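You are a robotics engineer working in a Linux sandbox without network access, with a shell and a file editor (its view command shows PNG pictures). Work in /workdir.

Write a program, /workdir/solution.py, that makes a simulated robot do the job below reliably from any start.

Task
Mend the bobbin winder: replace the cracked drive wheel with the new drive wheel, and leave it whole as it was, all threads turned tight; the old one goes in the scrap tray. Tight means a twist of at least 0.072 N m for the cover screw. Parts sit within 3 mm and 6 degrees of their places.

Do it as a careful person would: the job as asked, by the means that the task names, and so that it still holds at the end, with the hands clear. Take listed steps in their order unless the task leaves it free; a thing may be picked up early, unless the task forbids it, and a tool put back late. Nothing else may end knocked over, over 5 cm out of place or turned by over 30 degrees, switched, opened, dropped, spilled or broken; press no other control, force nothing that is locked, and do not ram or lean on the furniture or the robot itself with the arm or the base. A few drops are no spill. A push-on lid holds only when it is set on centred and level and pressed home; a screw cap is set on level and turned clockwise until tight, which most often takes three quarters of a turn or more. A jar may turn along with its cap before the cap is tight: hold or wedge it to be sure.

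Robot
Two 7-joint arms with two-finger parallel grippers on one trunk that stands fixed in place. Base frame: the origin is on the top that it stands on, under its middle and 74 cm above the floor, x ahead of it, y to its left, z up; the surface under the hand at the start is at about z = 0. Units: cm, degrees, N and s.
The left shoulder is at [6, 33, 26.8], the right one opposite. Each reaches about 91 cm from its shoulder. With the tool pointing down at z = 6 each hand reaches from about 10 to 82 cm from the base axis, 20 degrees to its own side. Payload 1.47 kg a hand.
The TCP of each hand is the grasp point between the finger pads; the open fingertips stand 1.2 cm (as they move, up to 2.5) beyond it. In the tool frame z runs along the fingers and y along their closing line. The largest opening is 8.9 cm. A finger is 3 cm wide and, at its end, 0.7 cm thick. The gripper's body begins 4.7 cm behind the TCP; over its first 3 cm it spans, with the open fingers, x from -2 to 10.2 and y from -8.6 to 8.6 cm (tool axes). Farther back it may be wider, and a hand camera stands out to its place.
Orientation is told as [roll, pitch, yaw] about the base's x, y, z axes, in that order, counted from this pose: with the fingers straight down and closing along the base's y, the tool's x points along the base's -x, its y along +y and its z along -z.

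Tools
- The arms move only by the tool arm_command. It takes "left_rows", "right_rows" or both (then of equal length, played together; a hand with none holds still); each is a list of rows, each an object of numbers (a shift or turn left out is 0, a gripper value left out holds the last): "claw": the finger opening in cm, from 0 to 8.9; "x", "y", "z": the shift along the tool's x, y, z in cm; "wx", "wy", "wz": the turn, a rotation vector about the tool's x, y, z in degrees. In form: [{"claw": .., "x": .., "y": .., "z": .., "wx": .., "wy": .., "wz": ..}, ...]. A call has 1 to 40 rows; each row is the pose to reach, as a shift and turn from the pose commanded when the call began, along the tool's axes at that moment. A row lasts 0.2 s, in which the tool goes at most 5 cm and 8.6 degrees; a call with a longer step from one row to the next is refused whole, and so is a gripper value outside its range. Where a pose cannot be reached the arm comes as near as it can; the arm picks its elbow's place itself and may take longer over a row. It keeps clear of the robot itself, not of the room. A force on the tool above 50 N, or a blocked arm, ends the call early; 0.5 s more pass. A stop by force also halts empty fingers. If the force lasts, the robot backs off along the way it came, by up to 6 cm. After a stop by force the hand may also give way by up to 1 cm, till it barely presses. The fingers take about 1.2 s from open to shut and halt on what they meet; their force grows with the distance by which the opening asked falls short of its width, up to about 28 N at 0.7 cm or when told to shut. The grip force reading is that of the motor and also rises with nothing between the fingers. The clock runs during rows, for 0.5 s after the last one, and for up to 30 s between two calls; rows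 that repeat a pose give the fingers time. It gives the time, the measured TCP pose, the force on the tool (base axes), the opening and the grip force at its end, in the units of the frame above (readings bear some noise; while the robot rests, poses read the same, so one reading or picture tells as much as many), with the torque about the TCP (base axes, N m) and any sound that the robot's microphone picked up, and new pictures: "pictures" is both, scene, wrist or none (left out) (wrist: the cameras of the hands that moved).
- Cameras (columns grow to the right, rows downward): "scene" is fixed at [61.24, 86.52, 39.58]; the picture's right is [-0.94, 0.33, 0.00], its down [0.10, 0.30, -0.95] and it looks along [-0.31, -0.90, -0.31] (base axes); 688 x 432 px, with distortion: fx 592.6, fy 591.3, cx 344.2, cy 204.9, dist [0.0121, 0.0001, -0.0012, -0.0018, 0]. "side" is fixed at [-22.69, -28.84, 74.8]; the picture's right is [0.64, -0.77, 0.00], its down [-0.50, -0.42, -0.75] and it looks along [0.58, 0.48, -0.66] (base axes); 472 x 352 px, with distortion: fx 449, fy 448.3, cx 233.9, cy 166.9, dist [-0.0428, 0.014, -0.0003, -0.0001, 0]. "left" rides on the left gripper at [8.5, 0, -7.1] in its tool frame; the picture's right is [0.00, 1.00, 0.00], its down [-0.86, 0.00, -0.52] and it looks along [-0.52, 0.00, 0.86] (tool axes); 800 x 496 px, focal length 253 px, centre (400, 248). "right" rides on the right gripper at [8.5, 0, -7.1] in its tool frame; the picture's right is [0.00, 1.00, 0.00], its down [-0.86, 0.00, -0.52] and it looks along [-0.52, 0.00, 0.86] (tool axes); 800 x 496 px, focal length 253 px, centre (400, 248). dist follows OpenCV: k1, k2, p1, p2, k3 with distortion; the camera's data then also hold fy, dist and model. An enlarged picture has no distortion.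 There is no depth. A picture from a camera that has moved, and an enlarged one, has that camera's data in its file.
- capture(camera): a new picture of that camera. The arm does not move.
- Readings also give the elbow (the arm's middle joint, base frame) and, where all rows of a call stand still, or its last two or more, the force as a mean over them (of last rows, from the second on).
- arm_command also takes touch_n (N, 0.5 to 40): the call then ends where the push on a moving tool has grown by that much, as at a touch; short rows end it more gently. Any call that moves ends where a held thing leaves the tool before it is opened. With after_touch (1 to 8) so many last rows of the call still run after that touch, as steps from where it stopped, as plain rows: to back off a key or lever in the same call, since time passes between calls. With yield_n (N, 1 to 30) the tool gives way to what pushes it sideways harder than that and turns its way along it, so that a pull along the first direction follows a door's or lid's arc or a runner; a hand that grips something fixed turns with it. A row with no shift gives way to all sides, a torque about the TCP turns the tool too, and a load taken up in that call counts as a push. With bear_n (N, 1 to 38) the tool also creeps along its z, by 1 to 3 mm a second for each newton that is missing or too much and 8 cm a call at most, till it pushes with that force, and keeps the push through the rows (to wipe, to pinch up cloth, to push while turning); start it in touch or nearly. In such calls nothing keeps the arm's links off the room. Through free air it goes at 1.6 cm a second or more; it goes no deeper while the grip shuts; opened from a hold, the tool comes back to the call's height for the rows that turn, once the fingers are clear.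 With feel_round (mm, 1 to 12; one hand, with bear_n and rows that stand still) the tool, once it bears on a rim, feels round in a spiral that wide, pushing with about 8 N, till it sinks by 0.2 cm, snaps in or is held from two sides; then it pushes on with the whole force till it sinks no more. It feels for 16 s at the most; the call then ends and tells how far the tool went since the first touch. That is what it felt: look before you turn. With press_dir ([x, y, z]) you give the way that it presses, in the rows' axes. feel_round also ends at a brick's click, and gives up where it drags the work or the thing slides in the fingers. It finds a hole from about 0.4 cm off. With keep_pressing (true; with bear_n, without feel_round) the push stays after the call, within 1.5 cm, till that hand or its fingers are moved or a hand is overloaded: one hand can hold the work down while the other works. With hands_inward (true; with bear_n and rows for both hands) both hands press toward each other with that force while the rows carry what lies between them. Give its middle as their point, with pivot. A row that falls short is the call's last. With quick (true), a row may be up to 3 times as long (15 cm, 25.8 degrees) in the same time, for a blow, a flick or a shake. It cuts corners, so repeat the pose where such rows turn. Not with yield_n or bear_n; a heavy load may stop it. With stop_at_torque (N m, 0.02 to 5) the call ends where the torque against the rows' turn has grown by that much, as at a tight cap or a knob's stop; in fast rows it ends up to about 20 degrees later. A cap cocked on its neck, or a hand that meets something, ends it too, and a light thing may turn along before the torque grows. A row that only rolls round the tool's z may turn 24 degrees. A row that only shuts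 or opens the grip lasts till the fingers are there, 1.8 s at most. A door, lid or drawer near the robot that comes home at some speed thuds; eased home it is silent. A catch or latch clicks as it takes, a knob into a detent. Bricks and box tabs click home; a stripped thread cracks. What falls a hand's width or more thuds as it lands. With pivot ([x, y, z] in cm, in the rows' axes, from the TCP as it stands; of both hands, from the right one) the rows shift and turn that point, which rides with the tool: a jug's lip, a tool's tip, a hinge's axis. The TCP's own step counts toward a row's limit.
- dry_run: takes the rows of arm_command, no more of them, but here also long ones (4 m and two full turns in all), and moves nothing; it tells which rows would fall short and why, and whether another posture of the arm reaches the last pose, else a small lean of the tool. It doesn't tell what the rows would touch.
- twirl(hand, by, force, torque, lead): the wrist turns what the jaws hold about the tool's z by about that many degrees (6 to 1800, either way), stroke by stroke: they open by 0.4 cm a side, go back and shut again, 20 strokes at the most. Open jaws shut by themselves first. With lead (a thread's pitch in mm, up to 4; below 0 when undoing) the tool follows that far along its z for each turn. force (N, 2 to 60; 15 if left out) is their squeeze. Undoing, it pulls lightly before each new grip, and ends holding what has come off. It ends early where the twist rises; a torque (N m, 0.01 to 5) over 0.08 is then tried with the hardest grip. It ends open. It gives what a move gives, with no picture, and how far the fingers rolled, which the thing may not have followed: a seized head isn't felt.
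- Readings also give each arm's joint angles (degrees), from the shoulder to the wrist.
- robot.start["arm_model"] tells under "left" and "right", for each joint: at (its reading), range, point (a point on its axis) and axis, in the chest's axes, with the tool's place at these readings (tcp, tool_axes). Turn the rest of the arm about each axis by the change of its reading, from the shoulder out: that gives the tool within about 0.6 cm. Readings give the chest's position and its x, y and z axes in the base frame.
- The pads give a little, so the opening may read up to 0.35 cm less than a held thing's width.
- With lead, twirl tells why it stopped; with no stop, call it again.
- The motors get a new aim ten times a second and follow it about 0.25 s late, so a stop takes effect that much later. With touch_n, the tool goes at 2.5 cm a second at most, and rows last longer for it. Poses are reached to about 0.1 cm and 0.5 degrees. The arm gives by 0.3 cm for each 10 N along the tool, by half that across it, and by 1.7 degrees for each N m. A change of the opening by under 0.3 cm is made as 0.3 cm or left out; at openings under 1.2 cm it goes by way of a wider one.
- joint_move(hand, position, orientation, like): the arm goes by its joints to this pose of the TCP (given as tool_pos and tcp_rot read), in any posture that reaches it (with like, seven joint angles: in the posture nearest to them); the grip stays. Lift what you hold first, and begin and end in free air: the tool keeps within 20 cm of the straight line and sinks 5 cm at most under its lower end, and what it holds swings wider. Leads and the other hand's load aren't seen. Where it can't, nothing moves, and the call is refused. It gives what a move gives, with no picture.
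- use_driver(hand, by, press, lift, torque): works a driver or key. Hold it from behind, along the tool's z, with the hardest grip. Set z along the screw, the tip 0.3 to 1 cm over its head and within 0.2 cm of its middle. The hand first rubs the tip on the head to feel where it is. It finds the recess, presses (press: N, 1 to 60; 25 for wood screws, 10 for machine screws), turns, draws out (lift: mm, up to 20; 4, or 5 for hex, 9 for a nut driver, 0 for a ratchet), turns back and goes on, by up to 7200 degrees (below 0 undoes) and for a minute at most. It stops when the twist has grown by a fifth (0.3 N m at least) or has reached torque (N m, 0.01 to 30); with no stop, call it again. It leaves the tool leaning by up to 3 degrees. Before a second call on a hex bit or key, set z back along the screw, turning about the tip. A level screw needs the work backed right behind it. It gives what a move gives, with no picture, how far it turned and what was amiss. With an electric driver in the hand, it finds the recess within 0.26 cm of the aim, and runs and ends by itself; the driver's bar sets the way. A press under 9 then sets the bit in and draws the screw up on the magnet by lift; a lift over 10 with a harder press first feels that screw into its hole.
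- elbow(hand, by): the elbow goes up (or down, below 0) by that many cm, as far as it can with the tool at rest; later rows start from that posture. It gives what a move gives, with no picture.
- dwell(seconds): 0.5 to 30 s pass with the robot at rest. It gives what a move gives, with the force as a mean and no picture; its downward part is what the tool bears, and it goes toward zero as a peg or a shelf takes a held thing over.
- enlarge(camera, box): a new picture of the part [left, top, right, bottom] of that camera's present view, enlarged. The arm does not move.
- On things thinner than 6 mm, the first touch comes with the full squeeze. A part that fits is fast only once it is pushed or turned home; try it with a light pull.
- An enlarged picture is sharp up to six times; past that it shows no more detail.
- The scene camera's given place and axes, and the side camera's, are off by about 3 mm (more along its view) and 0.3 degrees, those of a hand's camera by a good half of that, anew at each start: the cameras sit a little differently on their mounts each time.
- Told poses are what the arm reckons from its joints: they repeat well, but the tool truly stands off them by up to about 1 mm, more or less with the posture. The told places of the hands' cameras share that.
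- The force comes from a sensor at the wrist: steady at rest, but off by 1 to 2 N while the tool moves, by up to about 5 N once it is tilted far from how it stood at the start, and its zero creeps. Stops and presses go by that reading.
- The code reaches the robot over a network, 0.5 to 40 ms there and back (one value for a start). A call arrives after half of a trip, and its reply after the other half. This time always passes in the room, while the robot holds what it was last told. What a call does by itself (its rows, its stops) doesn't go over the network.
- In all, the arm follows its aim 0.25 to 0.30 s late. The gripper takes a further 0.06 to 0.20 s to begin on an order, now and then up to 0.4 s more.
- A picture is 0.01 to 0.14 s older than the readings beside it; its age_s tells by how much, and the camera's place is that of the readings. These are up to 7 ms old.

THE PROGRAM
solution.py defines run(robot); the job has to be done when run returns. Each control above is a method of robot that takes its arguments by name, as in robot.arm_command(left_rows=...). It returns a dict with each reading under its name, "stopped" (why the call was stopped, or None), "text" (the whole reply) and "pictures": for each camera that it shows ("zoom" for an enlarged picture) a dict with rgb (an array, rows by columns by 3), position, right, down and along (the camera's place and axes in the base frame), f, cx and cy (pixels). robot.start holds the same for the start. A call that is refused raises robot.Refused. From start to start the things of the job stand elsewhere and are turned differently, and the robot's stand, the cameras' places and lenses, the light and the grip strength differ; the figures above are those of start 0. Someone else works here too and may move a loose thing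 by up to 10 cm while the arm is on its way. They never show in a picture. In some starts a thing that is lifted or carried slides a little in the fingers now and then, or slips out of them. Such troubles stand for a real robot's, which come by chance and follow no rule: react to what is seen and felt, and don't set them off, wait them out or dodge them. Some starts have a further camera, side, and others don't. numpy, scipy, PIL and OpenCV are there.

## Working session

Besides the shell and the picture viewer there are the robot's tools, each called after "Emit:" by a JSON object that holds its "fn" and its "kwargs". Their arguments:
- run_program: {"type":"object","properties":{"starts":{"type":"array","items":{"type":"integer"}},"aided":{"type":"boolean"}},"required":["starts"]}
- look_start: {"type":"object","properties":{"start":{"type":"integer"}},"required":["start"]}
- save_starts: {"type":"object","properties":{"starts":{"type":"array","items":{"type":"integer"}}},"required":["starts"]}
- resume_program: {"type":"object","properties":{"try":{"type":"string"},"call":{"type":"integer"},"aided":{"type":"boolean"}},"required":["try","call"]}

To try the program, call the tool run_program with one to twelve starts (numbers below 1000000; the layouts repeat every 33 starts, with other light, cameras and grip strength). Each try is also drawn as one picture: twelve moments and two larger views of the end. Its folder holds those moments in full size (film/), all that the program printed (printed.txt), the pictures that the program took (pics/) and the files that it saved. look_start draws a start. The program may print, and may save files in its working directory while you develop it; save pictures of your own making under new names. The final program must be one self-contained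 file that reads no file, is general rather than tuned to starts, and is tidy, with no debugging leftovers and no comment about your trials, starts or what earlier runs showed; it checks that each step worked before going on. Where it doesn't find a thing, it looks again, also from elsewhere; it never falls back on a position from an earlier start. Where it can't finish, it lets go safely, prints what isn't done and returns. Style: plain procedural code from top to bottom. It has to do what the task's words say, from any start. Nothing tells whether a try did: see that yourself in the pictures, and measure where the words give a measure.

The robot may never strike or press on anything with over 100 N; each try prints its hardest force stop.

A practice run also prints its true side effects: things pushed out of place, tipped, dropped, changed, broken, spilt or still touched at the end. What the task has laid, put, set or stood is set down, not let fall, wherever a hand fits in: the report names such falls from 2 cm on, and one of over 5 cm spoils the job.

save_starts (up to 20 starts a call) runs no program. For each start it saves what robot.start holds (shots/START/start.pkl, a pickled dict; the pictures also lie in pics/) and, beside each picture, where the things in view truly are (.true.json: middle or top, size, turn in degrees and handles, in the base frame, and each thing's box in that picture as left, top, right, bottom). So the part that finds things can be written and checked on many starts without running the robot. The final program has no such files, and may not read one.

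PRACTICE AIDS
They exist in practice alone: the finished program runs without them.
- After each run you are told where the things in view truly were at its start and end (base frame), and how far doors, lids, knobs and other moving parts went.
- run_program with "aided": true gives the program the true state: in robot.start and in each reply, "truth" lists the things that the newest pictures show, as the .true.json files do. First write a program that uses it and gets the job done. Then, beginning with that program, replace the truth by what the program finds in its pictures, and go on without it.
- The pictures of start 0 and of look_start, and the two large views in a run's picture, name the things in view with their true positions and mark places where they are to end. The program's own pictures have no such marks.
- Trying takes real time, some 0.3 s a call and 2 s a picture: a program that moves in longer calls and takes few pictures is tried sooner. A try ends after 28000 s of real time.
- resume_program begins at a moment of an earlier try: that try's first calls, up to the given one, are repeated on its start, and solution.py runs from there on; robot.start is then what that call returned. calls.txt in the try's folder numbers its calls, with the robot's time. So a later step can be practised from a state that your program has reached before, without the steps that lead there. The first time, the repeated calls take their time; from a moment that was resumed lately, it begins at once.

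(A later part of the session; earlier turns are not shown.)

```bash
cd /workdir && ls && cat build.sh && wc -l src/*.py && cat src/p1.py
```

```text
__pycache__
build.sh
cal1.py
cal2.py
cal3.py
cal4.py
cal5.py
cal6.py
cal7.py
cal8.py
camchk.py
cc.py
col.py
crop.py
dev.py
e1.py
e2.py
ed.py
ex0.py
exp.py
exp1.py
exp2.py
exp3.py
exp4.py
exp5.py
exp6.py
exp6h.py
exp7.py
exp8.py
exp8b.py
exp8h.py
exp9.py
fk.py
fnd.py
fq.sh
fs.sh
hi.sh
ins.sh
lay.py
lg.sh
lib0.py
mont.py
mot.py
off.py
off2.py
offs.py
pics
pk.py
posts.py
posts2.py
posts3.py
rec.py
rec2.py
rs.sh
runs
sc.py
shots
solution.py
src
src_028
src_034
src_044
src_048
src_057
src_068
src_075
src_077
st.sh
start0
survey.py
survey.txt
survey2.py
sv.py
t1.py
t2.py
t3.py
t4.py
t5.py
t6.py
tcal.py
tmp.py
tr.sh
tsurvey.py
v
vis.py
x1.py
x2.py
x3.py
x4.py
x5.py
x6.py
x7.py
x8.py
x9.py
#!/bin/bash
# ./build.sh [dev [extra python]]
cd /workdir; cat src/p1.py src/p2.py src/p3.py src/p4.py > solution.py
if [ -n "$1" ]; then cat dev.py >> solution.py; echo "$2" >> solution.py; fi
python3 -m py_compile solution.py && wc -l solution.py
  339 src/p1.py
  295 src/p2.py
  309 src/p3.py
  936 src/p4.py
 1879 total
"""Mend the bobbin winder: take it apart, swap the drive wheel, and put it together again.

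The right hand does the work and looks with its own camera before every grasp and every fit.
The left hand holds the winder down while the collar is pulled. Units: cm, degrees, N, N m.
A pose is a pair of a position and a rotation matrix in the base frame.
"""
import itertools

import cv2
import numpy as np
from scipy.spatial.transform import Rotation

UP = np.array([0.0, 0.0, 1.0])
ZERO = np.zeros(3)
LEVEL = np.eye(3)
DOWN = np.diag([-1.0, 1.0, -1.0])
BASE = {'left': np.array([6.0, 33.0, 0.0]), 'right': np.array([6.0, -33.0, 0.0])}
LENS_PLACE = np.array([8.5, 0.0, -7.1])
LENS_AXES = np.array([[0.0, -0.856, -0.517], [1.0, 0.0, 0.0], [0.0, -0.517, 0.856]])

SPINDLE_TIP = 11.04
SCREWS = {'first screw': 4.4, 'second screw': -4.4}
THREAD, PITCH = 6 * 360, 0.07
SEAT = {'old wheel': 5.82, 'new wheel': 5.82, 'cover': 5.5, 'collar': 8.54, 'bobbin': 9.39, 'driver': 0.5}
HEAD_TIGHT, HEAD_FREE = 8.8, 9.25    # heights of a screw's top
RECESS, SCREW_LENGTH = 0.32, 1.6
PRESS = 0.33                        # how far the screwdriver's tip is aimed under the floor of a recess
POST_TOP, COVER_TOP = 8.12, 8.4
STAND_TOP = 3.98
HOLDERS = [('stand', (-6, 0, 4.9)), ('stand', (-3.5, 0, 4.9)), ('collar', (0, 0, 1.6))]     # for a screw's top
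SCREW_LEAN = -13                    # keeps the hand clear of the screwdriver in its stand
TRAY_FLOOR = 0.4
TIGHT = 0.15                        # the twist to reach: twice what counts as tight
GOOD_MATCH, FAIR_MATCH = 0.65, 0.45   # shares of a thing's edges that a picture has to show
FIXED = (0, 0, 0, 0, 0, 0)
TRIES = 6
SLIPPED = 'left the tool'           # how the robot tells that the fingers have lost a thing
LOOKOUTS = [(0, 32), (50, 32), (-35, 32), (25, 48), (75, 36, -40), (10, 24)]
NUDGES = [ZERO, (0.5, 0, 0), (-0.5, 0, 0), (0, 0.5, 0), (0, -0.5, 0)]

now = {}                # the newest readings, and the robot itself
aim = {}                # the pose last commanded to each hand
where = {}              # for each thing, what it rests on or is held by, and its pose on that
lost = set()            # the things that have fallen, and lie no one knows how
views = []              # the first wide pictures of the table
unwound = dict.fromkeys(SCREWS, 0)      # how far each screw is turned out
twisted = {}            # for each thing, how far the hand's yaw on it was from the thing's own heading
mount = np.zeros(6)     # how the right camera sits off its told place: shift, then turn


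class Mishap(Exception):
    """A step did not work out."""


class Cramped(Mishap):
    """A hand cannot get where it is needed."""


# ---------------------------------------------------------------- geometry

def unit(v):
    return v / np.linalg.norm(v, axis=-1, keepdims=True)


def turn(vector):
    return Rotation.from_rotvec(vector, degrees=True).as_matrix()


def rotvec(matrix):
    return Rotation.from_matrix(matrix).as_rotvec(degrees=True)


def spin(angle):
    return turn([0, 0, angle])


def wrap(angle):
    return (angle + 180) % 360 - 180


def heading(v):
    return np.degrees(np.arctan2(v[1], v[0]))


def span(a, b):
    """Distance between two points, seen from above."""
    return float(np.hypot(a[0] - b[0], a[1] - b[1]))


def at_height(p, z):
    return np.array([p[0], p[1], z], float)


def attitude(yaw, lean=0.0):
    """Tool axes with the fingers down, leaned about their closing line."""
    return spin(yaw) @ turn([0, lean, 0]) @ DOWN


def yaw_of(axes):
    return heading(axes[:, 1]) - 90


def tilt_of(axes):
    return np.degrees(np.arccos(np.clip(axes[2, 2], -1, 1)))


def fingertip(width):
    """How far the fingertips stand beyond the TCP at this opening."""
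    return np.sqrt(5.5 ** 2 - (width / 2 - 0.9) ** 2) - 3.0


def compose(a, b):
    return a[0] + a[1] @ b[0], a[1] @ b[1]


def inverse(a):
    return -a[0] @ a[1], a[1].T


def raised(pose, by):
    return pose[0] + by * UP, pose[1]


def drawn_back(pose, by):
    """A tool's pose, drawn back along the fingers; raised instead where they lie rather level."""
    return (pose[0] - by * pose[1][:, 2], pose[1]) if tilt_of(pose[1]) > 135 else raised(pose, by)


def tool_pose(hand='right'):
    axes = Rotation.from_euler('xyz', now[hand + '_tcp_rot'], degrees=True).as_matrix() @ DOWN
    return np.array(now[hand + '_tool_pos'], float), axes


def pose_of(name, changes=()):
    """A thing's pose in the base frame, with trial changes to it and to what it rests on."""
    if name in ('table', 'hand'):
        return tool_pose() if name == 'hand' else (ZERO, LEVEL)
    support, at, axes = where[name]
    if name in changes:
        at, axes = at + changes[name][:3], turn(changes[name][3:]) @ axes
    return compose(pose_of(support, changes), (at, axes))


def attach(name, support, pose=None):
    """Note that a thing now rests on this support, at this pose in the base frame."""
    where[name] = (support, *compose(inverse(pose_of(support)), pose or pose_of(name)))


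def lose(name):
    attach(name, 'table')
    lost.add(name)


def is_lying(name):
    return tilt_of(pose_of(name)[1]) > 25


def family(name):
    """A thing and all that rests on it."""
    return [name] + [member for other in where if where[other][0] == name for member in family(other)]


def in_hand():
    return next((name for name in where if where[name][0] == 'hand'), None)


def slant():
    """How far the held thing is from upright in the fingers; below 0 where its top is toward the camera."""
    axes = DOWN @ where[in_hand()][2]
    return tilt_of(axes) * (1 if axes[0, 2] > 0.1 or abs(axes[1, 2]) > 0.25 else -1)


# ---------------------------------------------------------------- shapes of the things

def lathe(at, axes, profile, rings=(), sides=()):
    """A round solid; rings (r, z, points) and sides (r, z0, z1, points) are its visible edges."""
    return dict(at=at, axes=axes, profile=np.array(profile, float), rings=rings, sides=sides)


def block(at, axes, low, high, edges=False, wall=np.inf):
    """A box; with a wall's thickness it is hollow and open below."""
    return dict(at=at, axes=axes, low=np.array(low, float), high=np.array(high, float), edges=edges, wall=wall)


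def hole(at, axes, r):
    """The rim of a hole in a level face."""
    return lathe(at, axes, [(r, -0.1), (r, 0)], [(r, 0.001, 20)])


def bobbin(at, axes):
    profile = [(1.283, 0), (1.283, 0.14), (1.177, 0.141), (1.177, 1.069), (1.283, 1.07), (1.283, 1.16)]
    rings = [(1.283, 0.14, 40), (1.283, 1.07, 40), (1.283, 1.161, 50), (0.314, 1.161, 20)]
    return [lathe(at, axes, profile, rings)]


def collar(at, axes):
    profile = [(1.511, 0.02), (1.511, 0.826), (1.465, 0.889)]
    rings = [(1.511, 0.02, 50), (1.511, 0.826, 50), (1.465, 0.89, 30), (0.305, 0.89, 24)]
    return [lathe(at, axes, profile, rings, [(1.511, 0.2, 0.7, 3)])]


def wheel(at, axes):
    profile = [(2, 0), (2.2, 0.2), (2.2, 0.7), (2, 0.9), (0.9, 0.911), (0.9, 2), (0.8, 2.1)]
    rings = [(2.2, 0.2, 50), (2.2, 0.7, 30), (1.712, 0.912, 60), (0.8, 2.101, 20), (0.433, 2.101, 24),
             (1.712, -0.001, 60), (0.433, -0.001, 24)]
    return [lathe(at, axes, profile, rings, [(0.9, 1.1, 1.9, 4)])]


def cover(at, axes):
    holes = [hole(at + axes @ [x, 0, 2.9], axes, r) for x, r in ((0, 0.48), (-4.4, 0.31), (4.4, 0.31))]
    return [block(at, axes, [-5.41, -2.9, 0], [5.41, 2.9, 2.9], True, 0.3),
            block(at, axes @ DOWN, [-5.11, -2.6, -2.6], [5.11, 2.6, 0], True, 0), *holes]


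def screw(at, axes):
    """A screw, with its origin in the middle of the head's top."""
    profile = [(0.17, -SCREW_LENGTH), (0.25, -1.49), (0.25, -0.431), (0.432, -0.43), (0.432, -0.1), (0.37, 0)]
    rings = [(0.432, -0.43, 24), (0.432, -0.1, 14), (0.37, 0.001, 24), (0.285, 0.001, 24), (0.25, -1.49, 24)]
    return [lathe(at, axes, profile, rings, [(0.432, -0.35, -0.15, 2), (0.25, -1.4, -0.5, 10)])]


def driver(at, axes):
    """The screwdriver, with its origin at the tip."""
    profile = [(0.06, 0), (0.24, 0.35), (0.24, 1.1), (0.3, 1.413), (0.3, 6.969), (0.59, 6.97),
               (1.257, 7.471), (1.257, 14.1), (1.1, 14.45)]
    rings = [(0.3, 1.413, 30), (1.257, 7.471, 50), (1.103, 14.451, 50)]
    return [lathe(at, axes, profile, rings, [(0.3, 1.6, 6, 20), (1.292, 7.9, 13.7, 14)])]


def stand(at, axes):
    """The screwdriver's stand, with its origin on the table under the screwdriver's hole."""
    holes = [hole(at + axes @ [x, 0, STAND_TOP], axes, r) for x, r in ((0, 0.376), (-3.5, 0.312), (-6, 0.312))]
    return [block(at, axes, [-7.49, -2.48, 0], [2.5, 2.48, STAND_TOP], True), *holes]


def winder(at, axes):
    """The bare winder's works, with the origin on the table under the spindle."""
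    spindle = lathe(at, axes, [(0.415, 5.5), (0.415, 8.51), (0.283, 8.56), (0.283, 10.94), (0.183, SPINDLE_TIP)],
                    [(0.283, 10.94, 24), (0.183, SPINDLE_TIP + 0.001, 16), (0.415, 8.51, 16)], [(0.283, 8.8, 10.7, 10)])
    posts = [lathe(at + x * axes[:, 0], axes, [(0.55, 5.5), (0.55, 8.02), (0.45, POST_TOP)],
                   [(0.245, POST_TOP + 0.001, 20), (0.55, 8.02, 20)], [(0.55, 6, 7.8, 4)]) for x in SCREWS.values()]
    pinion = lathe(at + 2.755 * axes[:, 0], axes, [(0.495, 5.5), (0.495, 6.8), (0.355, 6.96)], [(0.355, 6.961, 14)])
    return [spindle, *posts, pinion]


def body(at, axes):
    """The winder's body: a box whose rounded top edges show as outlines against the table."""
    rims = [lathe(at + axes @ start, axes @ turn(swing), [(0.5, 0), (0.5, length)], sides=[(0.5, 1, length - 1, n)])
            for start, swing, length, n in (([-6.5, 5.5, 5], [0, 90, 0], 19, 24), ([-6.5, -5.5, 5], [0, 90, 0], 19, 24),
                                            ([-6.5, 5.5, 5], [90, 0, 0], 11, 12), ([12.5, 5.5, 5], [90, 0, 0], 11, 12))]
    return [*rims, block(at, axes, [-7, -6, 0], [13, 6, 5]), block(at, axes, [-6.5, -5.5, 0], [12.5, 5.5, 5.49])]


def fingers(at, axes):
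    half, tip = now['right_width'] / 2, fingertip(now['right_width']) + 0.05
    return [block(at, axes, [-1.55, half - 0.05, -5], [1.55, half + 1.3, tip]),
            block(at, axes, [-1.55, -half - 1.3, -5], [1.55, 0.05 - half, tip])]


SHAPE = {'bobbin': bobbin, 'collar': collar, 'old wheel': wheel, 'new wheel': wheel, 'cover': cover,
         'first screw': screw, 'second screw': screw, 'driver': driver, 'stand': stand,
         'winder': winder, 'body': body}


def bounds(name, axes):
    """The low and high corners of the box round a thing that is turned this way about its origin."""
    solid = SHAPE[name](ZERO, LEVEL)[0]
    if 'profile' in solid:
        points = [(r * np.cos(a), r * np.sin(a), z) for r, z in solid['profile'] for a in np.arange(24) * np.pi / 12]
    else:
        points = list(itertools.product(*zip(solid['low'], solid['high'])))
    return (points @ axes.T).min(0), (points @ axes.T).max(0)


def size_of(name, axes=LEVEL):
    return np.ptp(bounds(name, axes), axis=0)


def middle_of(name, axes):
    """The way from the origin of a thing that is turned this way to its middle, or to that of its handle."""
    return np.mean(bounds(name, axes), axis=0) + 3.5 * (name == 'driver') * axes[:, 2]


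def resting(name, at, axes):
    """The pose of a thing that is turned this way and lies with its middle over a place."""
    return at - at_height(middle_of(name, axes), bounds(name, axes)[0][2]), axes


# How each thing looks from above: patches of (colour, height, middle, half size, from, to), where
# from and to bound the distance from the rectangle of that half size.
ROUND = (0, 0)
SIGNS = {
    'winder': [('cream', 5.5, (3, 0), (10, 6), -1.6, -0.3), ('table', 5.5, (3, 0), (10, 6), 0.4, 2),
               ('red', 5.6, (10.2, 3), ROUND, -1, 1.4)],
    'tray': [('red', 1.6, ROUND, (5.5, 4.5), -2.5, 0), ('not red', 1.6, ROUND, (5.5, 4.5), 0.4, 1.5),
             ('table', 1.6, ROUND, (5.5, 4.5), 0.4, 2.5)],
    'stand': [('yellow', 15, ROUND, ROUND, -1, 1.1), ('yellow', 8.3, ROUND, ROUND, -1, 1.1),
              ('wood', STAND_TOP, (-2.5, 0), (5, 2.5), -3, 0),
              ('table', STAND_TOP, (-2.5, 0), (5, 2.5), 0.4, 2)],
    'leaflet': [('table', 0, (0, -1.5), (21, 1.4), -2, 0), ('not table', 0, (0, 1.5), (21, 1.4), -2, 0),
                ('not table', 0, (0, 9.6), (21, 9.6), -10, 0), ('table', 0, (0, 9.6), (21, 9.6), 0, 3)],
    'new wheel': [('dark', 0.7, ROUND, ROUND, 1.7, 2.2), ('not table', 0.9, ROUND, ROUND, -1, 2),
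                  ('not dark', 1.3, ROUND, ROUND, -1, 1.4), ('table', 0.6, ROUND, ROUND, 2.6, 3.4)],
}
HEADINGS = {'winder': range(0, 360, 4), 'tray': range(0, 180, 6), 'stand': range(0, 360, 8),
            'leaflet': range(-180, 0, 3), 'new wheel': [0]}

# What a thing may fall on, as colour and height, and the turns in which it may then lie.
FLOORS = {'table': ('table', 0.0), 'tray': ('red', TRAY_FLOOR), 'winder': ('cream', 5.5), 'cover': ('grey', 2.9),
          'stand': ('wood', STAND_TOP)}
RESTS = {name: [(0, -tilt, 0) for tilt in tilts] + [(90, 0, 0), (-90, 0, 0)] * (name == 'cover')
         for names, tilts in ((['bobbin', 'collar'], (0, 90)), (['old wheel', 'new wheel'], (0, 90, 135, 180)),
                              (['cover'], (0, 90, 180, 270)), (['driver'], [90]), (SCREWS, [78])) for name in names}

# The room that each thing takes: boxes of (middle, half size, height).
BULK = {
    'winder': [((3, 0), (10, 6), 5.5), (ROUND, (0.3, 0.3), SPINDLE_TIP), (ROUND, (5, 0.6), 8.2)],
    'body': [((10.2, 3), (0.4, 0.4), 11), ((10.2, 3), (1.6, 1.6), 5.8), ((10.2, -3), (1, 1), 9.5)],
    'cover': [(ROUND, (5.4, 2.9), 2.9)],
    'first screw': [(ROUND, (0.45, 0.45), 0)],
    'second screw': [(ROUND, (0.45, 0.45), 0)],
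    'collar': [(ROUND, (1.4, 1.4), 0.9)],
    'bobbin': [(ROUND, (1.2, 1.2), 1.2)],
    'old wheel': [(ROUND, (2, 2), 2.1)],
    'new wheel': [(ROUND, (2, 2), 2.1)],
    'driver': [(ROUND, (1.3, 1.3), 14.6)],
    'stand': [((-2.5, 0), (5, 2.5), STAND_TOP), ((-2.5, 0), (7.5, 1.5), 0.7)],
    'tray': [(ROUND, (5.5, 4.5), TRAY_FLOOR), *[((x, 0), (0.2, 4.5), 2.2) for x in (-5.3, 5.3)],
             *[((0, y), (5.5, 0.2), 2.2) for y in (-4.3, 4.3)]],
    'leaflet': [((0, 9.65), (21, 9.65), 26.5)],
    'wall': [((0, 50), (200, 50), 200)],
}

# How each thing is held: its width, the fingertips' height over its foot, and the opening beforehand.
GRIP = {'bobbin': (2.56, 0.22, 4.6), 'collar': (3.0, 0.16, 4.8), 'cover': (5.8, 1.0, 8.0),
        'old wheel': (1.8, 1.1, 3.4), 'new wheel': (1.8, 1.1, 3.4), 'driver': (2.6, 9.8, 5.0),
        'first screw': (0.88, -0.8, 2.0), 'second screw': (0.88, -0.8, 2.0)}
```

```bash
cd /workdir && cat src/p2.py
```

```text
# ---------------------------------------------------------------- finding things by colour

def camera(picture, change=0):
    """The camera of a picture; the right one is corrected by what is known of its mount."""
    offset = (mount + change) * (picture['hand'] == 'right')
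    u, _, vt = np.linalg.svd(np.column_stack([picture['right'], picture['down'], picture['along']]))
    axes = u @ vt
    return dict(eye=picture['position'] + axes @ offset[:3], axes=axes @ turn(offset[3:]), f=picture['f'],
                middle=np.array([picture['cx'], picture['cy']]) - 0.5, size=picture['rgb'].shape[1::-1])


def project(cam, points):
    d = (points - cam['eye']) @ cam['axes']
    return cam['middle'] + cam['f'] * d[..., :2] / np.maximum(d[..., 2:], 1e-3)


def sample(image, pixels, border=cv2.BORDER_REPLICATE):
    flat = np.clip(pixels, -9, 9999).astype(np.float32).reshape(len(pixels), -1, 2)
    values = cv2.remap(image, flat, None, cv2.INTER_LINEAR, borderMode=border)
    return values.reshape(pixels.shape[:-1] + image.shape[2:])


def colours(picture):
    """How much each pixel is of each named colour, judged against the green of the table."""
    if 'colours' not in picture:
        r, g, b = np.log(cv2.GaussianBlur(picture['rgb'].astype(np.float32), (0, 0), 0.8) + 3).transpose(2, 0, 1)
        u, v = r - g, b - g
        counts, us, vs = np.histogram2d(u[g > 3.5], v[g > 3.5], 40, [[-0.44, -0.04]] * 2)
        counts = cv2.GaussianBlur(counts, (0, 0), 1.5)
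        peaks = (counts == cv2.dilate(counts, np.ones((7, 7)))) * counts
        i, j = np.unravel_index((peaks * us[:-1, None] ** 4 * vs[:-1] ** 2).argmax(), counts.shape)
        u, v = u - np.float32(us[i] + 0.005), v - np.float32(vs[j] + 0.005)
        off = np.hypot(u, v)
        light = g - (np.median(g[off < 0.04]) if (off < 0.04).any() else np.median(g))
        gleam = g - cv2.medianBlur(np.uint8(45 * g + 0.5), int(picture['f'] / 7) | 1) / np.float32(45)
        speckle = cv2.GaussianBlur(np.minimum(np.abs(gleam), 0.25), (0, 0), picture['f'] / 250)

        def above(x, limit, soft):
            return np.clip((x - limit) / soft + 0.5, 0, 1)
        picture['colours'] = {
            'table': above(-off, -0.085, 0.06),
            'dark': above(-light, 0.45, 0.4) * above(-u, -0.4, 0.1),
            'cream': above(-np.hypot(u - 0.2, v - 0.04), -0.1, 0.06) * above(light, -0.1, 0.3),
            'grey': above(-np.hypot(u - 0.12, v - 0.17), -0.11, 0.06) * above(-speckle, -0.12, 0.06),
            'red': above(u, 0.5, 0.2) * above(v, -0.16, 0.1),
            'wood': above(u, 0.34, 0.1) * above(-v, 0.05, 0.08) * above(v, -0.65, 0.2),
            'yellow': above(-v, 0.35, 0.2) * above(-u, -0.5, 0.1)}
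    return picture['colours']


def grid(middle, reach, step):
    """Places on the table within a square around the middle."""
    line = np.arange(-round(reach / step), round(reach / step) + 1) * step
    x, y = np.meshgrid(middle[0] + line, middle[1] + line, indexing='ij')
    return np.dstack([x, y, 0 * x])


def plan(pictures, kind, places):
    """How much each place shows a colour in any of the pictures, or with 'not', in none."""
    found = np.max([sample(colours(picture)[kind.split()[-1]], project(camera(picture), places), cv2.BORDER_CONSTANT)
                    for picture in pictures], axis=0)
    return 1 - found if kind.startswith('not') else found


def box_distance(local, middle, half):
    d = np.abs(local[..., :2] - middle) - half
    return np.linalg.norm(np.maximum(d, 0), axis=-1) + np.minimum(d.max(-1), 0)


def search(pictures, name, middle, reach):
    """The best match of a thing's colour patches near the middle, as (score, pose)."""
    size = max(np.hypot(*np.abs(mid) + half) + far for _, _, mid, half, _, far in SIGNS[name])
    step = float(np.clip(size / 26, reach / 250, 1.0))
    places, stamp = grid(middle, reach + size, step), grid(ROUND, size, step)
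    maps = [plan(pictures, kind, places + z * UP) for kind, z, *_ in SIGNS[name]]
    near = np.hypot(places[..., 0] - middle[0], places[..., 1] - middle[1]) < reach
    best = -1.0, None
    for yaw in HEADINGS[name]:
        score = near.astype(np.float32)
        for found, (_, _, mid, half, inner, outer) in zip(maps, SIGNS[name]):
            d = box_distance(stamp @ spin(yaw), mid, half)
            patch = np.clip(np.minimum(d - inner, outer - d) / step + 0.5, 0, 1).astype(np.float32)
            score *= cv2.filter2D(found, -1, patch / patch.sum())
        k = np.unravel_index(score.argmax(), score.shape)
        if score[k] > best[0]:
            best = float(score[k]), (places[k], spin(yaw))
    return best


def strays(picture, name):
    """The places where a picture shows something unknown of about this thing's size, the likeliest first."""
    def meet(pixels, z):
        rays = np.c_[(pixels - cam['middle']) / cam['f'], np.ones(len(pixels))] @ cam['axes'].T
        return cam['eye'] + rays * (z - cam['eye'][2]) / np.minimum(rays[:, 2:], -0.1)

    def is_over_support(points):
        at, axes = pose_of(support)
        return support == 'table' or box_distance((points - at) @ axes, *BULK[support][0][:2]) < -0.3
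    cam, own, found = camera(picture), family(name), []
    for support, (kind, height) in FLOORS.items():
        floor = pose_of(support)[0][2] + height
        mask = np.uint8(colours(picture)['yellow'] > 0.5 if name == 'driver' else colours(picture)[kind] < 0.5)[::2, ::2]
        for z in np.arange(floor + 0.5, 16) if name != 'driver' else ():
            points = meet(2 * np.c_[columns, rows], z)
            mask[rows, columns] = (room(points, own) > 0.3) & (z > floor + 1 or is_over_support(points))
        _, _, stats, middles = cv2.connectedComponentsWithStats(mask.copy())
        for count, at in zip(stats[1:, cv2.CC_STAT_AREA], meet(2 * middles[1:], floor + size_of(name).min() / 2)):
            area = count * (2 * (at - cam['eye']) @ cam['axes'][:, 2] / cam['f']) ** 2
            misfit = abs(np.log(area / np.sort(size_of(name))[1:].prod() / 0.7))
            if misfit < 1.4 and support not in (name, *lost) and is_over_support(at) and room(at, own) > 0:
                found.append((misfit + span(at, pose_of(name)[0]) / 15 + (room(at, own) < 0.8), at_height(at, floor)))
    return [at for _, at in sorted(found, key=lambda stray: stray[0]) if visible(picture['fingers'], at[None], cam)[0]]


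# ---------------------------------------------------------------- measuring things by their edges

def outline(solid, eye):
    """Points on a solid's edges, with the edges' directions."""
    points, along = [np.zeros((0, 3))], [np.zeros((0, 3))]
    for r, z, n in solid.get('rings', ()):
        a = np.linspace(0, 2 * np.pi, n, endpoint=False)
        points.append(np.c_[r * np.cos(a), r * np.sin(a), np.full(n, z)])
        along.append(np.c_[-np.sin(a), np.cos(a), np.zeros(n)])
    ex, ey, _ = (eye - solid['at']) @ solid['axes']
    for r, z0, z1, n in solid.get('sides', ()):
        for side in (-1, 1):
            a = np.arctan2(ey, ex) + side * np.arccos(r / max(r, np.hypot(ex, ey)))
            points.append(np.c_[np.full(n, r * np.cos(a)), np.full(n, r * np.sin(a)), np.linspace(z0, z1, n)])
            along.append(np.tile(UP, (n, 1)))
    if solid.get('edges'):
        (x0, y0, z0), (x1, y1, z1) = solid['low'], solid['high']
        corners = [(x0, y0), (x1, y0), (x1, y1), (x0, y1)]
        for i, corner in enumerate(corners):
            for a, b, n in (((*corners[i - 1], z1), (*corner, z1), 30 if i % 2 else 24),
                            ((*corners[i - 1], z0), (*corner, z0), 14), ((*corner, z0), (*corner, z1), 5)):
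                points.append(np.linspace(a, b, n + 2)[1:-1])
                along.append(np.tile(unit(np.subtract(b, a)), (n, 1)))
    return solid['at'] + np.vstack(points) @ solid['axes'].T, np.vstack(along) @ solid['axes'].T


def solids_of(names, changes=()):
    return [solid for name in names if name in SHAPE for solid in SHAPE[name](*pose_of(name, changes))]


def outlines(names, eye, changes=()):
    """The edge points of these things, with their directions and the name of the thing for each."""
    parts = [(*outline(solid, eye), name) for name in names for solid in solids_of([name], changes)]
    points, along, owners = zip(*parts)
    return np.vstack(points), np.vstack(along), np.repeat(owners, [len(part) for part in points])


def inside(solid, points):
    q = (points - solid['at']) @ solid['axes']
    if 'profile' in solid:
        r, z = solid['profile'].T
        return np.hypot(q[..., 0], q[..., 1]) < np.interp(q[..., 2], z, r, 0, 0) - 0.004
    low, high, wall = solid['low'], solid['high'], solid['wall']
    within = np.all((q > low + 0.004) & (q < high - 0.004), axis=-1)
    within[within] = np.any((q[within] < low + (wall, wall, 0)) | (q[within] > high - wall), axis=-1)
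    return within


def visible(solids, points, cam):
    depths = np.r_[np.arange(0.03, 1, 0.04), np.arange(1, 4, 0.08), np.arange(4, 18, 0.25)]
    rays = points[:, None] + unit(cam['eye'] - points)[:, None] * depths[:, None]
    pixels = project(cam, points)
    clear = np.all((pixels > 4) & (pixels < np.array(cam['size']) - 5), axis=1)
    for solid in solids:
        clear[clear] = ~inside(solid, rays[clear]).any(1)
    return clear


def tone(picture):
    """The smoothed picture, with its dark parts brought up. Also notes how grainy it is."""
    if 'tone' not in picture:
        smooth = cv2.GaussianBlur(np.sqrt(picture['rgb'].astype(np.float32) / 255 + 0.01), (0, 0), 0.9)
        picture['tone'] = smooth
        picture['grain'] = float(np.median(np.linalg.norm(smooth[2::5, ::5] - smooth[:-2:5, ::5], axis=-1)) / 2)
    return picture['tone']


def nearest_edges(picture, pixels, tangents, reach):
    """For each pixel, how far across its edge the picture has one, and how clear that one is."""
    normals = tangents @ [[0, 1], [-1, 0]]
    d = np.arange(-reach - 1, reach + 1.01, 0.5)
    line = pixels[:, None, None] + d[:, None, None] * normals[:, None, None]
    values = sample(tone(picture), line + np.array([[-2], [0], [2]]) * tangents[:, None, None]).mean(2)
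    d, slope = d[3:-3], np.linalg.norm(values[:, 4:] - values[:, :-4], axis=-1) / 2
    before, here, after = slope[:, :-2], slope[:, 1:-1], slope[:, 2:]
    peak = (here >= before) & (here > after)
    k = np.arange(len(pixels)), np.argmax(peak * np.sqrt(here) * np.exp(-0.8 * (d / reach) ** 2), axis=1)
    shift = 0.25 * (after[k] - before[k]) / (np.abs(2 * here[k] - before[k] - after[k]) + 1e-9)
    clearness = peak[k] * np.clip((here[k] - picture['grain']) / 0.016, 0, 1) ** 2
    return d[k[1]] + np.clip(shift, -0.25, 0.25), clearness, normals


def motions(name, points, owners, cam, changes):
    """How the edge points move, as the camera sees them, with each of a thing's six freedoms."""
    if name == 'mount':
        origin, frame, share = cam['eye'], cam['axes'], -1
    else:
        origin, frame = pose_of(name, changes)[0], pose_of(where[name][0], changes)[1]
        share = np.isin(owners, family(name))[:, None]
    return ([share * axis + 0 * points for axis in frame.T]
            + [share * np.cross(np.radians(axis), points - origin) for axis in frame.T])


def fit(pictures, slacks, start=ZERO, reaches=(0.35, 0.2, 0.12, 0.07, 0.04)):
    """Adjust the poses of things until their edges lie on those of the pictures.

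    slacks tells for each thing how far it may be off in shift and turn; start is a first shift for
    the first of them. Returns the changes, and for each thing the share of its edges that was found.
    """
    names = [name for name in slacks if name != 'mount']
    prior = (np.concatenate(list(slacks.values())) + 1e-4) ** -2
    x = np.r_[start, np.zeros(len(prior) - 3)]
    changes = dict(zip(slacks, x.reshape(-1, 6)))
    for reach in reaches:
        solids, rows = solids_of(where, changes), []
        for picture in pictures:
            cam = camera(picture, changes.get('mount', 0))
            points, along, owners = outlines(names, cam['eye'], changes)
            clear = visible(solids + picture['fingers'], points, cam)
            if clear.sum() < 10:
                return changes, dict.fromkeys(names + ['all', 'count'], 0.0)
            points, along, owners = points[clear], along[clear], owners[clear]
            pixels = project(cam, points)
            tangents = unit(project(cam, points + 0.01 * along) - pixels + 1e-9)
            window = max(3, round(reach * cam['f'] / np.linalg.norm(points.mean(0) - cam['eye'])))
            gap, weight, normals = nearest_edges(picture, pixels, tangents, window)
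            moves = np.array([move for name in slacks for move in motions(name, points, owners, cam, changes)])
            slopes = ((project(cam, points + 1e-3 * moves) - pixels) * normals).sum(-1).T / 1e-3
            rows.append((slopes, gap, weight, owners))
        slopes, gaps, weights, owners = map(np.concatenate, zip(*rows))
        step = 0 * x
        for scale in np.geomspace(window, max(0.8, window / 5), 6):
            w = weights / (1 + ((gaps - slopes @ step) / scale) ** 2) ** 2 / (4 * scale ** 2)
            step = np.linalg.solve(slopes.T @ (slopes * w[:, None]) + np.diag(prior), slopes.T @ (w * gaps) - prior * x)
        x += step
    found = (weights > 0.03) & (np.abs(gaps - slopes @ step) < 1.5)
    shares = {name: found[owners == name].sum() / max(12, np.sum(owners == name)) for name in names}
    return changes, dict(shares, all=found.sum() / max(40, len(found)), count=found.sum())


def best_shift(picture, name, shifts, changes=(), blur=0.0):
    """The shift that lays a thing's edges best on the picture's, and by what factor it stands out."""
    cam = camera(picture)
    points, along, _ = outlines([name], cam['eye'], changes)
    clear = visible(solids_of([name, where[name][0]], changes), points, cam)
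    if clear.sum() < 10:
        return ZERO, 0.0
    points, along = points[clear], along[clear]
    across = unit(project(cam, points + 0.01 * along) - project(cam, points)) @ [[0, 1], [-1, 0]]
    across *= max(1.0, blur * cam['f'] / np.linalg.norm(points[0] - cam['eye']))
    pixels = project(cam, points + shifts[:, None])
    slopes = np.linalg.norm(sample(tone(picture), pixels + across) - sample(tone(picture), pixels - across), axis=-1)
    scores = np.sqrt(slopes).mean(1)
    return shifts[scores.argmax()], scores.max() / np.median(scores)


def detail(picture):
    """How much each pixel lies within fine, sharp detail, such as a screw's thread."""
    if 'detail' not in picture:
        logs = cv2.GaussianBlur(np.log(picture['rgb'].astype(np.float32) + 12), (0, 0), 1.5)
        fine = logs - cv2.GaussianBlur(logs, (0, 0), 6)
        slope = np.sqrt((cv2.Sobel(fine, -1, 1, 0) ** 2 + cv2.Sobel(fine, -1, 0, 1) ** 2).sum(-1))
        sharp = np.clip(slope / max(np.median(slope), 0.03) / 2 - 1.4, 0, 1)
        picture['detail'] = cv2.erode(cv2.dilate(sharp, np.ones((7, 7))), np.ones((13, 13)))
    return picture['detail']


def best_silhouette(picture, pose, shifts):
    """The shift that lays a screw best over fine detail with plain ground round it, and how well that fits."""
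    cam, middle = camera(picture), pose[0] - SCREW_LENGTH / 2 * pose[1][:, 2]
    line = unit(middle - cam['eye'])
    side = unit(np.cross(line, pose[1][:, 2]))
    points = middle + grid(ROUND, 1.3, 0.13) @ [side, np.cross(side, line), line]
    covered = inside(screw(*pose)[0], points[:, :, None] + np.arange(-1, 1, 0.05)[:, None] * line).any(-1)
    border = ~covered & (cv2.distanceTransform(np.uint8(~covered), cv2.DIST_L2, 5) < 3.1)
    within, around = (sample(detail(picture), project(cam, points[part] + shifts[:, None])).mean(1)
                      for part in (covered, border))
    scores = within * (1 - around)
    return shifts[scores.argmax()], scores.max()


def adopt(changes):
    for name, change in changes.items():
        if name == 'mount':
            mount[:] += change
        else:
            support, at, axes = where[name]
            where[name] = support, at + change[:3], turn(change[3:]) @ axes
```

```bash
cd /workdir && cat src/p3.py
```

```text
# ---------------------------------------------------------------- room for the hands

def hand_points(opening):
    """Points all over the fingers, and points all over the rest of a hand, in the tool frame."""
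    def fill(*boxes):
        lines = [[np.linspace(a, b, int((b - a) / 1.5) + 2) for a, b in box] for box in boxes]
        return np.vstack([np.stack(np.meshgrid(*axes), -1).reshape(-1, 3) for axes in lines])
    y = opening / 2
    tips = fill([(-1.5, 1.5), (-y - 0.9, y + 0.9), (-1, fingertip(opening))], [(-2, 2), (-y - 3.5, y + 3.5), (-4.7, -2)])
    palm = fill([(-2, 2.5), (-min(7, y + 4.8), min(7, y + 4.8)), (-7.7, -4.7)])
    lens = fill([(7, 10.4), (-2.4, 2.4), (-7.7, -6.2)], [(2, 11.4), (-2.4, 2.4), (-10.2, -7.8)])
    wrist = [spin(angle) @ [5.6, 0, z] for angle in range(0, 360, 20) for z in (-8.4, -11, -14, -17, -21, -25)]
    return tips, np.vstack([palm, lens, wrist])


def room(points, but=()):
    """How far each point is from the things on the table, the named ones left out."""
    least = np.full(points.shape[:-1], 99.0)
    for name in where:
        if name in BULK and name not in (*but, *lost, *family('hand')):
            at, axes = pose_of(name)
            local = (points - at) @ axes
            for middle, half, height in BULK[name]:
                over = np.maximum(local[..., 2] - height, -local[..., 2] - 1)
                if name == 'leaflet':
                    over = np.maximum(over, 0.5 * local[..., 2] - 0.866 * local[..., 1])
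                least = np.minimum(least, np.maximum(box_distance(local, middle, half), over))
    return least


def carried(points, poses):
    return np.array([at + points @ axes.T for at, axes in poses])


def is_level(pose):
    return tilt_of(pose[1]) < 130


def wrist_is_clear(poses):
    """Whether the wrist, which may hang lower than a level hand, keeps off the table and the things on it."""
    wrists = [at - 25 * axes[:, 2] - 7.5 * UP for at, axes in filter(is_level, poses)]
    return all(wrist[2] > 4.5 and room(wrist) > 7 for wrist in wrists)


def keeps_apart(points, way):
    """Whether these points of the right hand keep well off the raised left hand along a way."""
    gaps = np.linalg.norm(carried(points, [aim['right'], *way]) - aim['left'][0] - 7 * UP, axis=-1).min(1)
    return aim['left'][0][2] < 30 or gaps.min() > min(14, gaps[0] - 1)


def has_room(pose, opening, working_on):
    """Whether a hand fits at this pose; its fingers may come close to what they work on."""
    if span(pose[0] - 31 * pose[1][:, 2], BASE['right']) < 16 or not wrist_is_clear([pose]):
        return False
    tips, body = (carried(points, [pose]) for points in hand_points(opening))
    near = [name for name in family(working_on) if name != 'body']
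    return room(tips + 0.3 * UP, near).min() > 0.3 and min(room(body).min(), body[..., 2].min()) > 0.8


def free_spots(radius):
    """Empty places on the table for a thing of this radius, the handiest first."""
    spindle = pose_of('winder')[0]
    places = grid(spindle, 44, 1.0)
    green = plan(views, 'table', places)
    for name in where:
        if where[name][0] == 'table' and name in GRIP:
            green[np.linalg.norm(places - pose_of(name)[0], axis=-1) < 4] = 1
    margin = np.minimum(cv2.distanceTransform(np.uint8(green > 0.4), cv2.DIST_L2, 5), room(places)) - radius
    out = np.linalg.norm(places - BASE['right'], axis=-1)
    cost = (np.linalg.norm(places - spindle, axis=-1) + 3 * np.maximum(7 - margin, 0)
            + 3 * np.maximum(np.abs(out - 40) - 13, 0) + 3 * np.maximum(24 - np.linalg.norm(places, axis=-1), 0)
            + 3 * np.maximum(30 - np.linalg.norm(places - BASE['left'], axis=-1), 0))
    spots = []
    for k in np.argsort(cost, axis=None):
        spot = places.reshape(-1, 3)[k]
        if margin.flat[k] > 2.5 and all(span(spot, other) > 6 for other in spots):
            spots.append(spot)
            if len(spots) == 8:
                break
    return spots


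# ---------------------------------------------------------------- moving the hands

def call(control, **arguments):
    try:
        now.update(getattr(now['robot'], control)(**arguments))
    except now['robot'].Refused as reason:
        raise Mishap(f'the robot refuses: {reason}') from None
    if 'heard:' in now['text']:
        now['snapped'] = 'snap' in now['text'].partition('heard:')[2]


def force(hand='right'):
    return np.array(now[hand + '_ft_force'], float)


def steps(start, poses, shift=4.8, swing=8.4):
    """The poses, with more between them so that no step is too long."""
    out = []
    for at, axes in poses:
        line, w = at - start[0], rotvec(start[1].T @ axes)
        n = int(np.ceil(max(1, np.linalg.norm(line) / shift, np.linalg.norm(w) / swing)))
        out += [(start[0] + line * k / n, start[1] @ turn(w * k / n)) for k in range(1, n + 1)]
        start = at, axes
    return out


def as_rows(hand, poses, claw=None):
    rows, w = [], ZERO
    for pose in poses:
        shift, axes = compose(inverse(aim[hand]), pose)
        short = rotvec(axes)
        w = min(short, short - 360 * unit(short + 1e-12), key=lambda v: np.linalg.norm(v - w))
        rows.append(dict(zip(('x', 'y', 'z', 'wx', 'wy', 'wz'), np.round(np.r_[shift, w], 4).tolist())))
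        if claw is not None:
            rows[-1]['claw'] = float(claw)
    return rows


def reachable(*legs):
    """Whether the arms can follow these legs one after another; each is a hand and its poses."""
    stages = [dict(aim)]
    for hand, poses in legs:
        stages += [{**stages[-1], hand: pose} for pose in poses]
    rows = {hand + '_rows': as_rows(hand, [stage[hand] for stage in stages[1:]]) for hand, _ in legs}
    try:
        return 'every row is in reach' in now['robot'].dry_run(**rows)['text']
    except now['robot'].Refused:
        return False


def play(hand, poses, claw=None, **options):
    """Move a hand through the poses. Returns why it was stopped, if it was."""
    for k in range(0, len(poses), 40):
        part = poses[k:k + 40]
        call('arm_command', **{hand + '_rows': as_rows(hand, part, claw)}, **options)
        stopped = now['stopped']
        if not stopped and 'bear_n' not in options and np.linalg.norm(tool_pose(hand)[0] - part[-1][0]) > 1.6:
            stopped = 'the arm fell short'
        follow_aim(hand, part, stopped, 'bear_n' in options)
        name = in_hand()
        if name and hand == 'right' and (now['right_width'] < 0.6 * now['held width'] or SLIPPED in str(stopped)):
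            lose(name)
            raise Mishap(f'the {name} slipped out of the fingers')
        if stopped:
            return stopped
    return None


def follow_aim(hand, poses, stopped, pressed):
    """Keep track of the commanded pose, from which the next rows will count."""
    at, axes = tool_pose(hand)
    if stopped:
        line = steps(aim[hand], poses, 0.05, 0.5)
        poses = [min(line, key=lambda p: np.linalg.norm(p[0] - at) + 4 * np.linalg.norm(p[1] - axes))]
    off, twist = at - poses[-1][0], rotvec(poses[-1][1].T @ axes)
    if pressed:
        share = 1.0
    elif np.linalg.norm(force(hand)) > 2.5 and not stopped:
        share = 0.0
    elif np.linalg.norm(off) > 0.25 or np.linalg.norm(twist) > 1.2:
        share = 1.0
    else:
        share = 0.0 if stopped else 0.25
    aim[hand] = poses[-1][0] + share * off, poses[-1][1] @ turn(share * twist)


def move(pose, hand='right', shift=4.8, **options):
    """Move a hand along a straight line. Where the right arm falls short, it goes on with a lower elbow."""
    for _ in range(4):
        stopped = play(hand, steps(aim[hand], [pose], shift), **options)
        if stopped or hand == 'left' or aim[hand][0][2] < pose[0][2] + 0.3 or now['right_elbow'][2] < 38:
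            break
        call('elbow', hand=hand, by=-4)
    return stopped


def set_claw(opening, hand='right'):
    play(hand, [aim[hand]], opening)


def press(hand, push):
    """Lower a hand onto what is close under it, until it pushes with this force or something snaps home."""
    wanted = force(hand)[2] + push
    move(raised(aim[hand], -2.1), hand, 0.25, touch_n=4)
    for _ in range(10):
        missing = wanted - force(hand)[2]
        if missing < 1.5 or now.get('snapped') or move(raised(aim[hand], -min(0.4, 0.025 * missing)), hand, 0.08):
            break
    return wanted - force(hand)[2] < 5


def roll_at(hand, at, yaw):
    """The wrist's roll: 0 when the camera faces away from the arm's base."""
    return wrap(yaw - heading(at - BASE[hand]) - 180)


def present_roll(hand):
    joint = now[hand + '_joint angles'][6] * (1 if hand == 'left' else -1)
    return joint + wrap(roll_at(hand, aim[hand][0], yaw_of(aim[hand][1])) - joint)


def arcs(hand, goal):
    """Ways to the goal round the arm's base, seen from above: the direct one, then one that keeps closer in."""
    def polar(at, axes):
        return np.r_[heading(at - BASE[hand]), span(at, BASE[hand]), roll_at(hand, at, yaw_of(axes)),
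                     rotvec(spin(-yaw_of(axes)) @ axes @ DOWN)]
    first, last = polar(*aim[hand]), polar(*goal)
    first[2] = present_roll(hand)
    is_far = abs(last[2] - first[2]) > 30 or span(aim[hand][0], goal[0]) > 12
    for most in (99, 28) if is_far else (99,):
        between = [np.r_[min(knot[0], 68), np.clip(knot[1], 24, most), knot[2:]]    # wide of the trunk and the base
                   for knot in (first, last) if is_far and (knot[0] > 72 or not 22 < knot[1] < most)]
        arc = [first]
        for a, b in zip([first] + between, between + [last]):
            d = b - a
            n = max(1, np.hypot(np.radians(d[0]) * max(a[1], b[1]), d[1]) / 5.5,
                    np.hypot(d[0] + d[2], np.linalg.norm(d[3:])) / 20)
            arc += list(np.linspace(a, b, int(np.ceil(n)) + 1)[1:])
        yield [(BASE[hand] + spin(v[0])[:, 0] * v[1], spin(v[0] + v[2] + 180) @ turn(v[3:]) @ DOWN) for v in arc]


def route(hand, goal, then=()):
    """A way to the goal that is just high enough to clear everything.

    Gives None where the arm could not follow that way, and then these further poses.
    """
    def lifted(lowest):
        return [raised(pose, z) for pose, z in zip(arc, np.linspace(*np.maximum(ends, lowest), len(arc)))]

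    def is_clear(way):
        swept = carried(points, steps(way[0], way, 2.5, 20))
        margin = min(2.0 if len(way) > 2 else 0.8, from_wall - 0.3)
        return swept[..., 2].min() > 0.8 and room(swept).min() > margin and wrist_is_clear(way[1:])
    points = np.vstack(hand_points(now[hand + '_width']))
    if hand == 'right' and in_hand():
        at, axes = tool_pose()
        points = np.vstack([points, (outlines([in_hand()], at)[0][::3] - at) @ axes, where[in_hand()][1]])
    ends, from_wall = (aim[hand][0][2], goal[0][2]), room(carried(points, [raised(aim[hand], 60)])).min()
    heights = np.arange(min(ends), max(*ends, 44) + 1)
    for arc in arcs(hand, goal):
        if is_clear(lifted(heights[-1])):
            lowest = next(z for z in heights if is_clear(lifted(z)))
            way = lifted(lowest)
            way = [way[0]] * 2 * bool(lowest > ends[0]) + way[1:] + [way[-1], goal] * bool(lowest > ends[1])
            if hand == 'left' or keeps_apart(points, way):
                return way if reachable((hand, way + list(then))) else None
    return None


def travel(goals, hand='right', claw=None):
    """Take a hand through free air to the first of these poses that it can reach."""
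    for goal in goals:
        way = route(hand, goal)
        if way:
            quick = not (is_level(aim[hand]) or is_level(goal))
            stopped = play(hand, steps(aim[hand], way, *((6, 21) if quick else (2, 8))), claw, quick=quick)
            if stopped:
                raise Mishap(f'the {hand} hand was stopped on its way: {stopped}')
            if quick and now[hand + '_elbow'][2] < 46 and goal[0][2] > 7:
                call('elbow', hand=hand, by=30)
            return goal
    raise Mishap(f'the {hand} hand cannot get there')


def straighten():
    """Bring the right hand upright about where it is, if it lies level."""
    at, axes = aim['right']
    if is_level(aim['right']):
        travel((at_height(at, z), attitude(yaw_of(axes) + swing)) for swing in (0, 45, -45, 90, -90) for z in (20, 28))


def make_reachable(pose):
    """Lower the right elbow until the hand can go straight on to this pose."""
    for _ in range(6):
        if reachable(('right', [pose])):
            return
        if now['right_elbow'][2] > 38:
            call('elbow', hand='right', by=-4)
    raise Mishap('the right arm cannot reach down there')


def stances(at, leans=(0,), yaws=range(0, 360, 20), most=165):
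    """Pairs of yaw and lean for the right hand at a place, the easiest first."""
    def effort(stance):
        roll = roll_at('right', at, stance[0])
        if in_hand() and abs(slant()) > 30:     # a hand that has to lie level points best across the arm
            return abs(abs(roll) - 95) + 0.1 * abs(roll - present_roll('right'))
        return abs(roll) + 0.6 * abs(roll - present_roll('right')) + 25 * abs(stance[1])
    return sorted(((yaw, lean) for yaw in yaws for lean in leans if abs(roll_at('right', at, yaw)) < most), key=effort)


def pick(options, complaint):
    """The first of the options; after each mishap in this step, the next one, as far as they go."""
    first = list(itertools.islice(options, now['mishaps'] + 1))
    if not first:
        raise Cramped(complaint)
    return first[-1]


def choose(options, goal, opening, working_on, rise):
    """An option whose goal has room for the right hand and can be reached from above. For a lying thing, the first."""
    poses = ((option, goal(*option)) for option in options)
    good = (option for option, pose in poses
            if has_room(pose, opening, working_on) and route('right', drawn_back(pose, rise), [pose]))
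    return pick(itertools.islice(good, 1 if is_lying(working_on) else None), f'the hand cannot get at the {working_on}')
```

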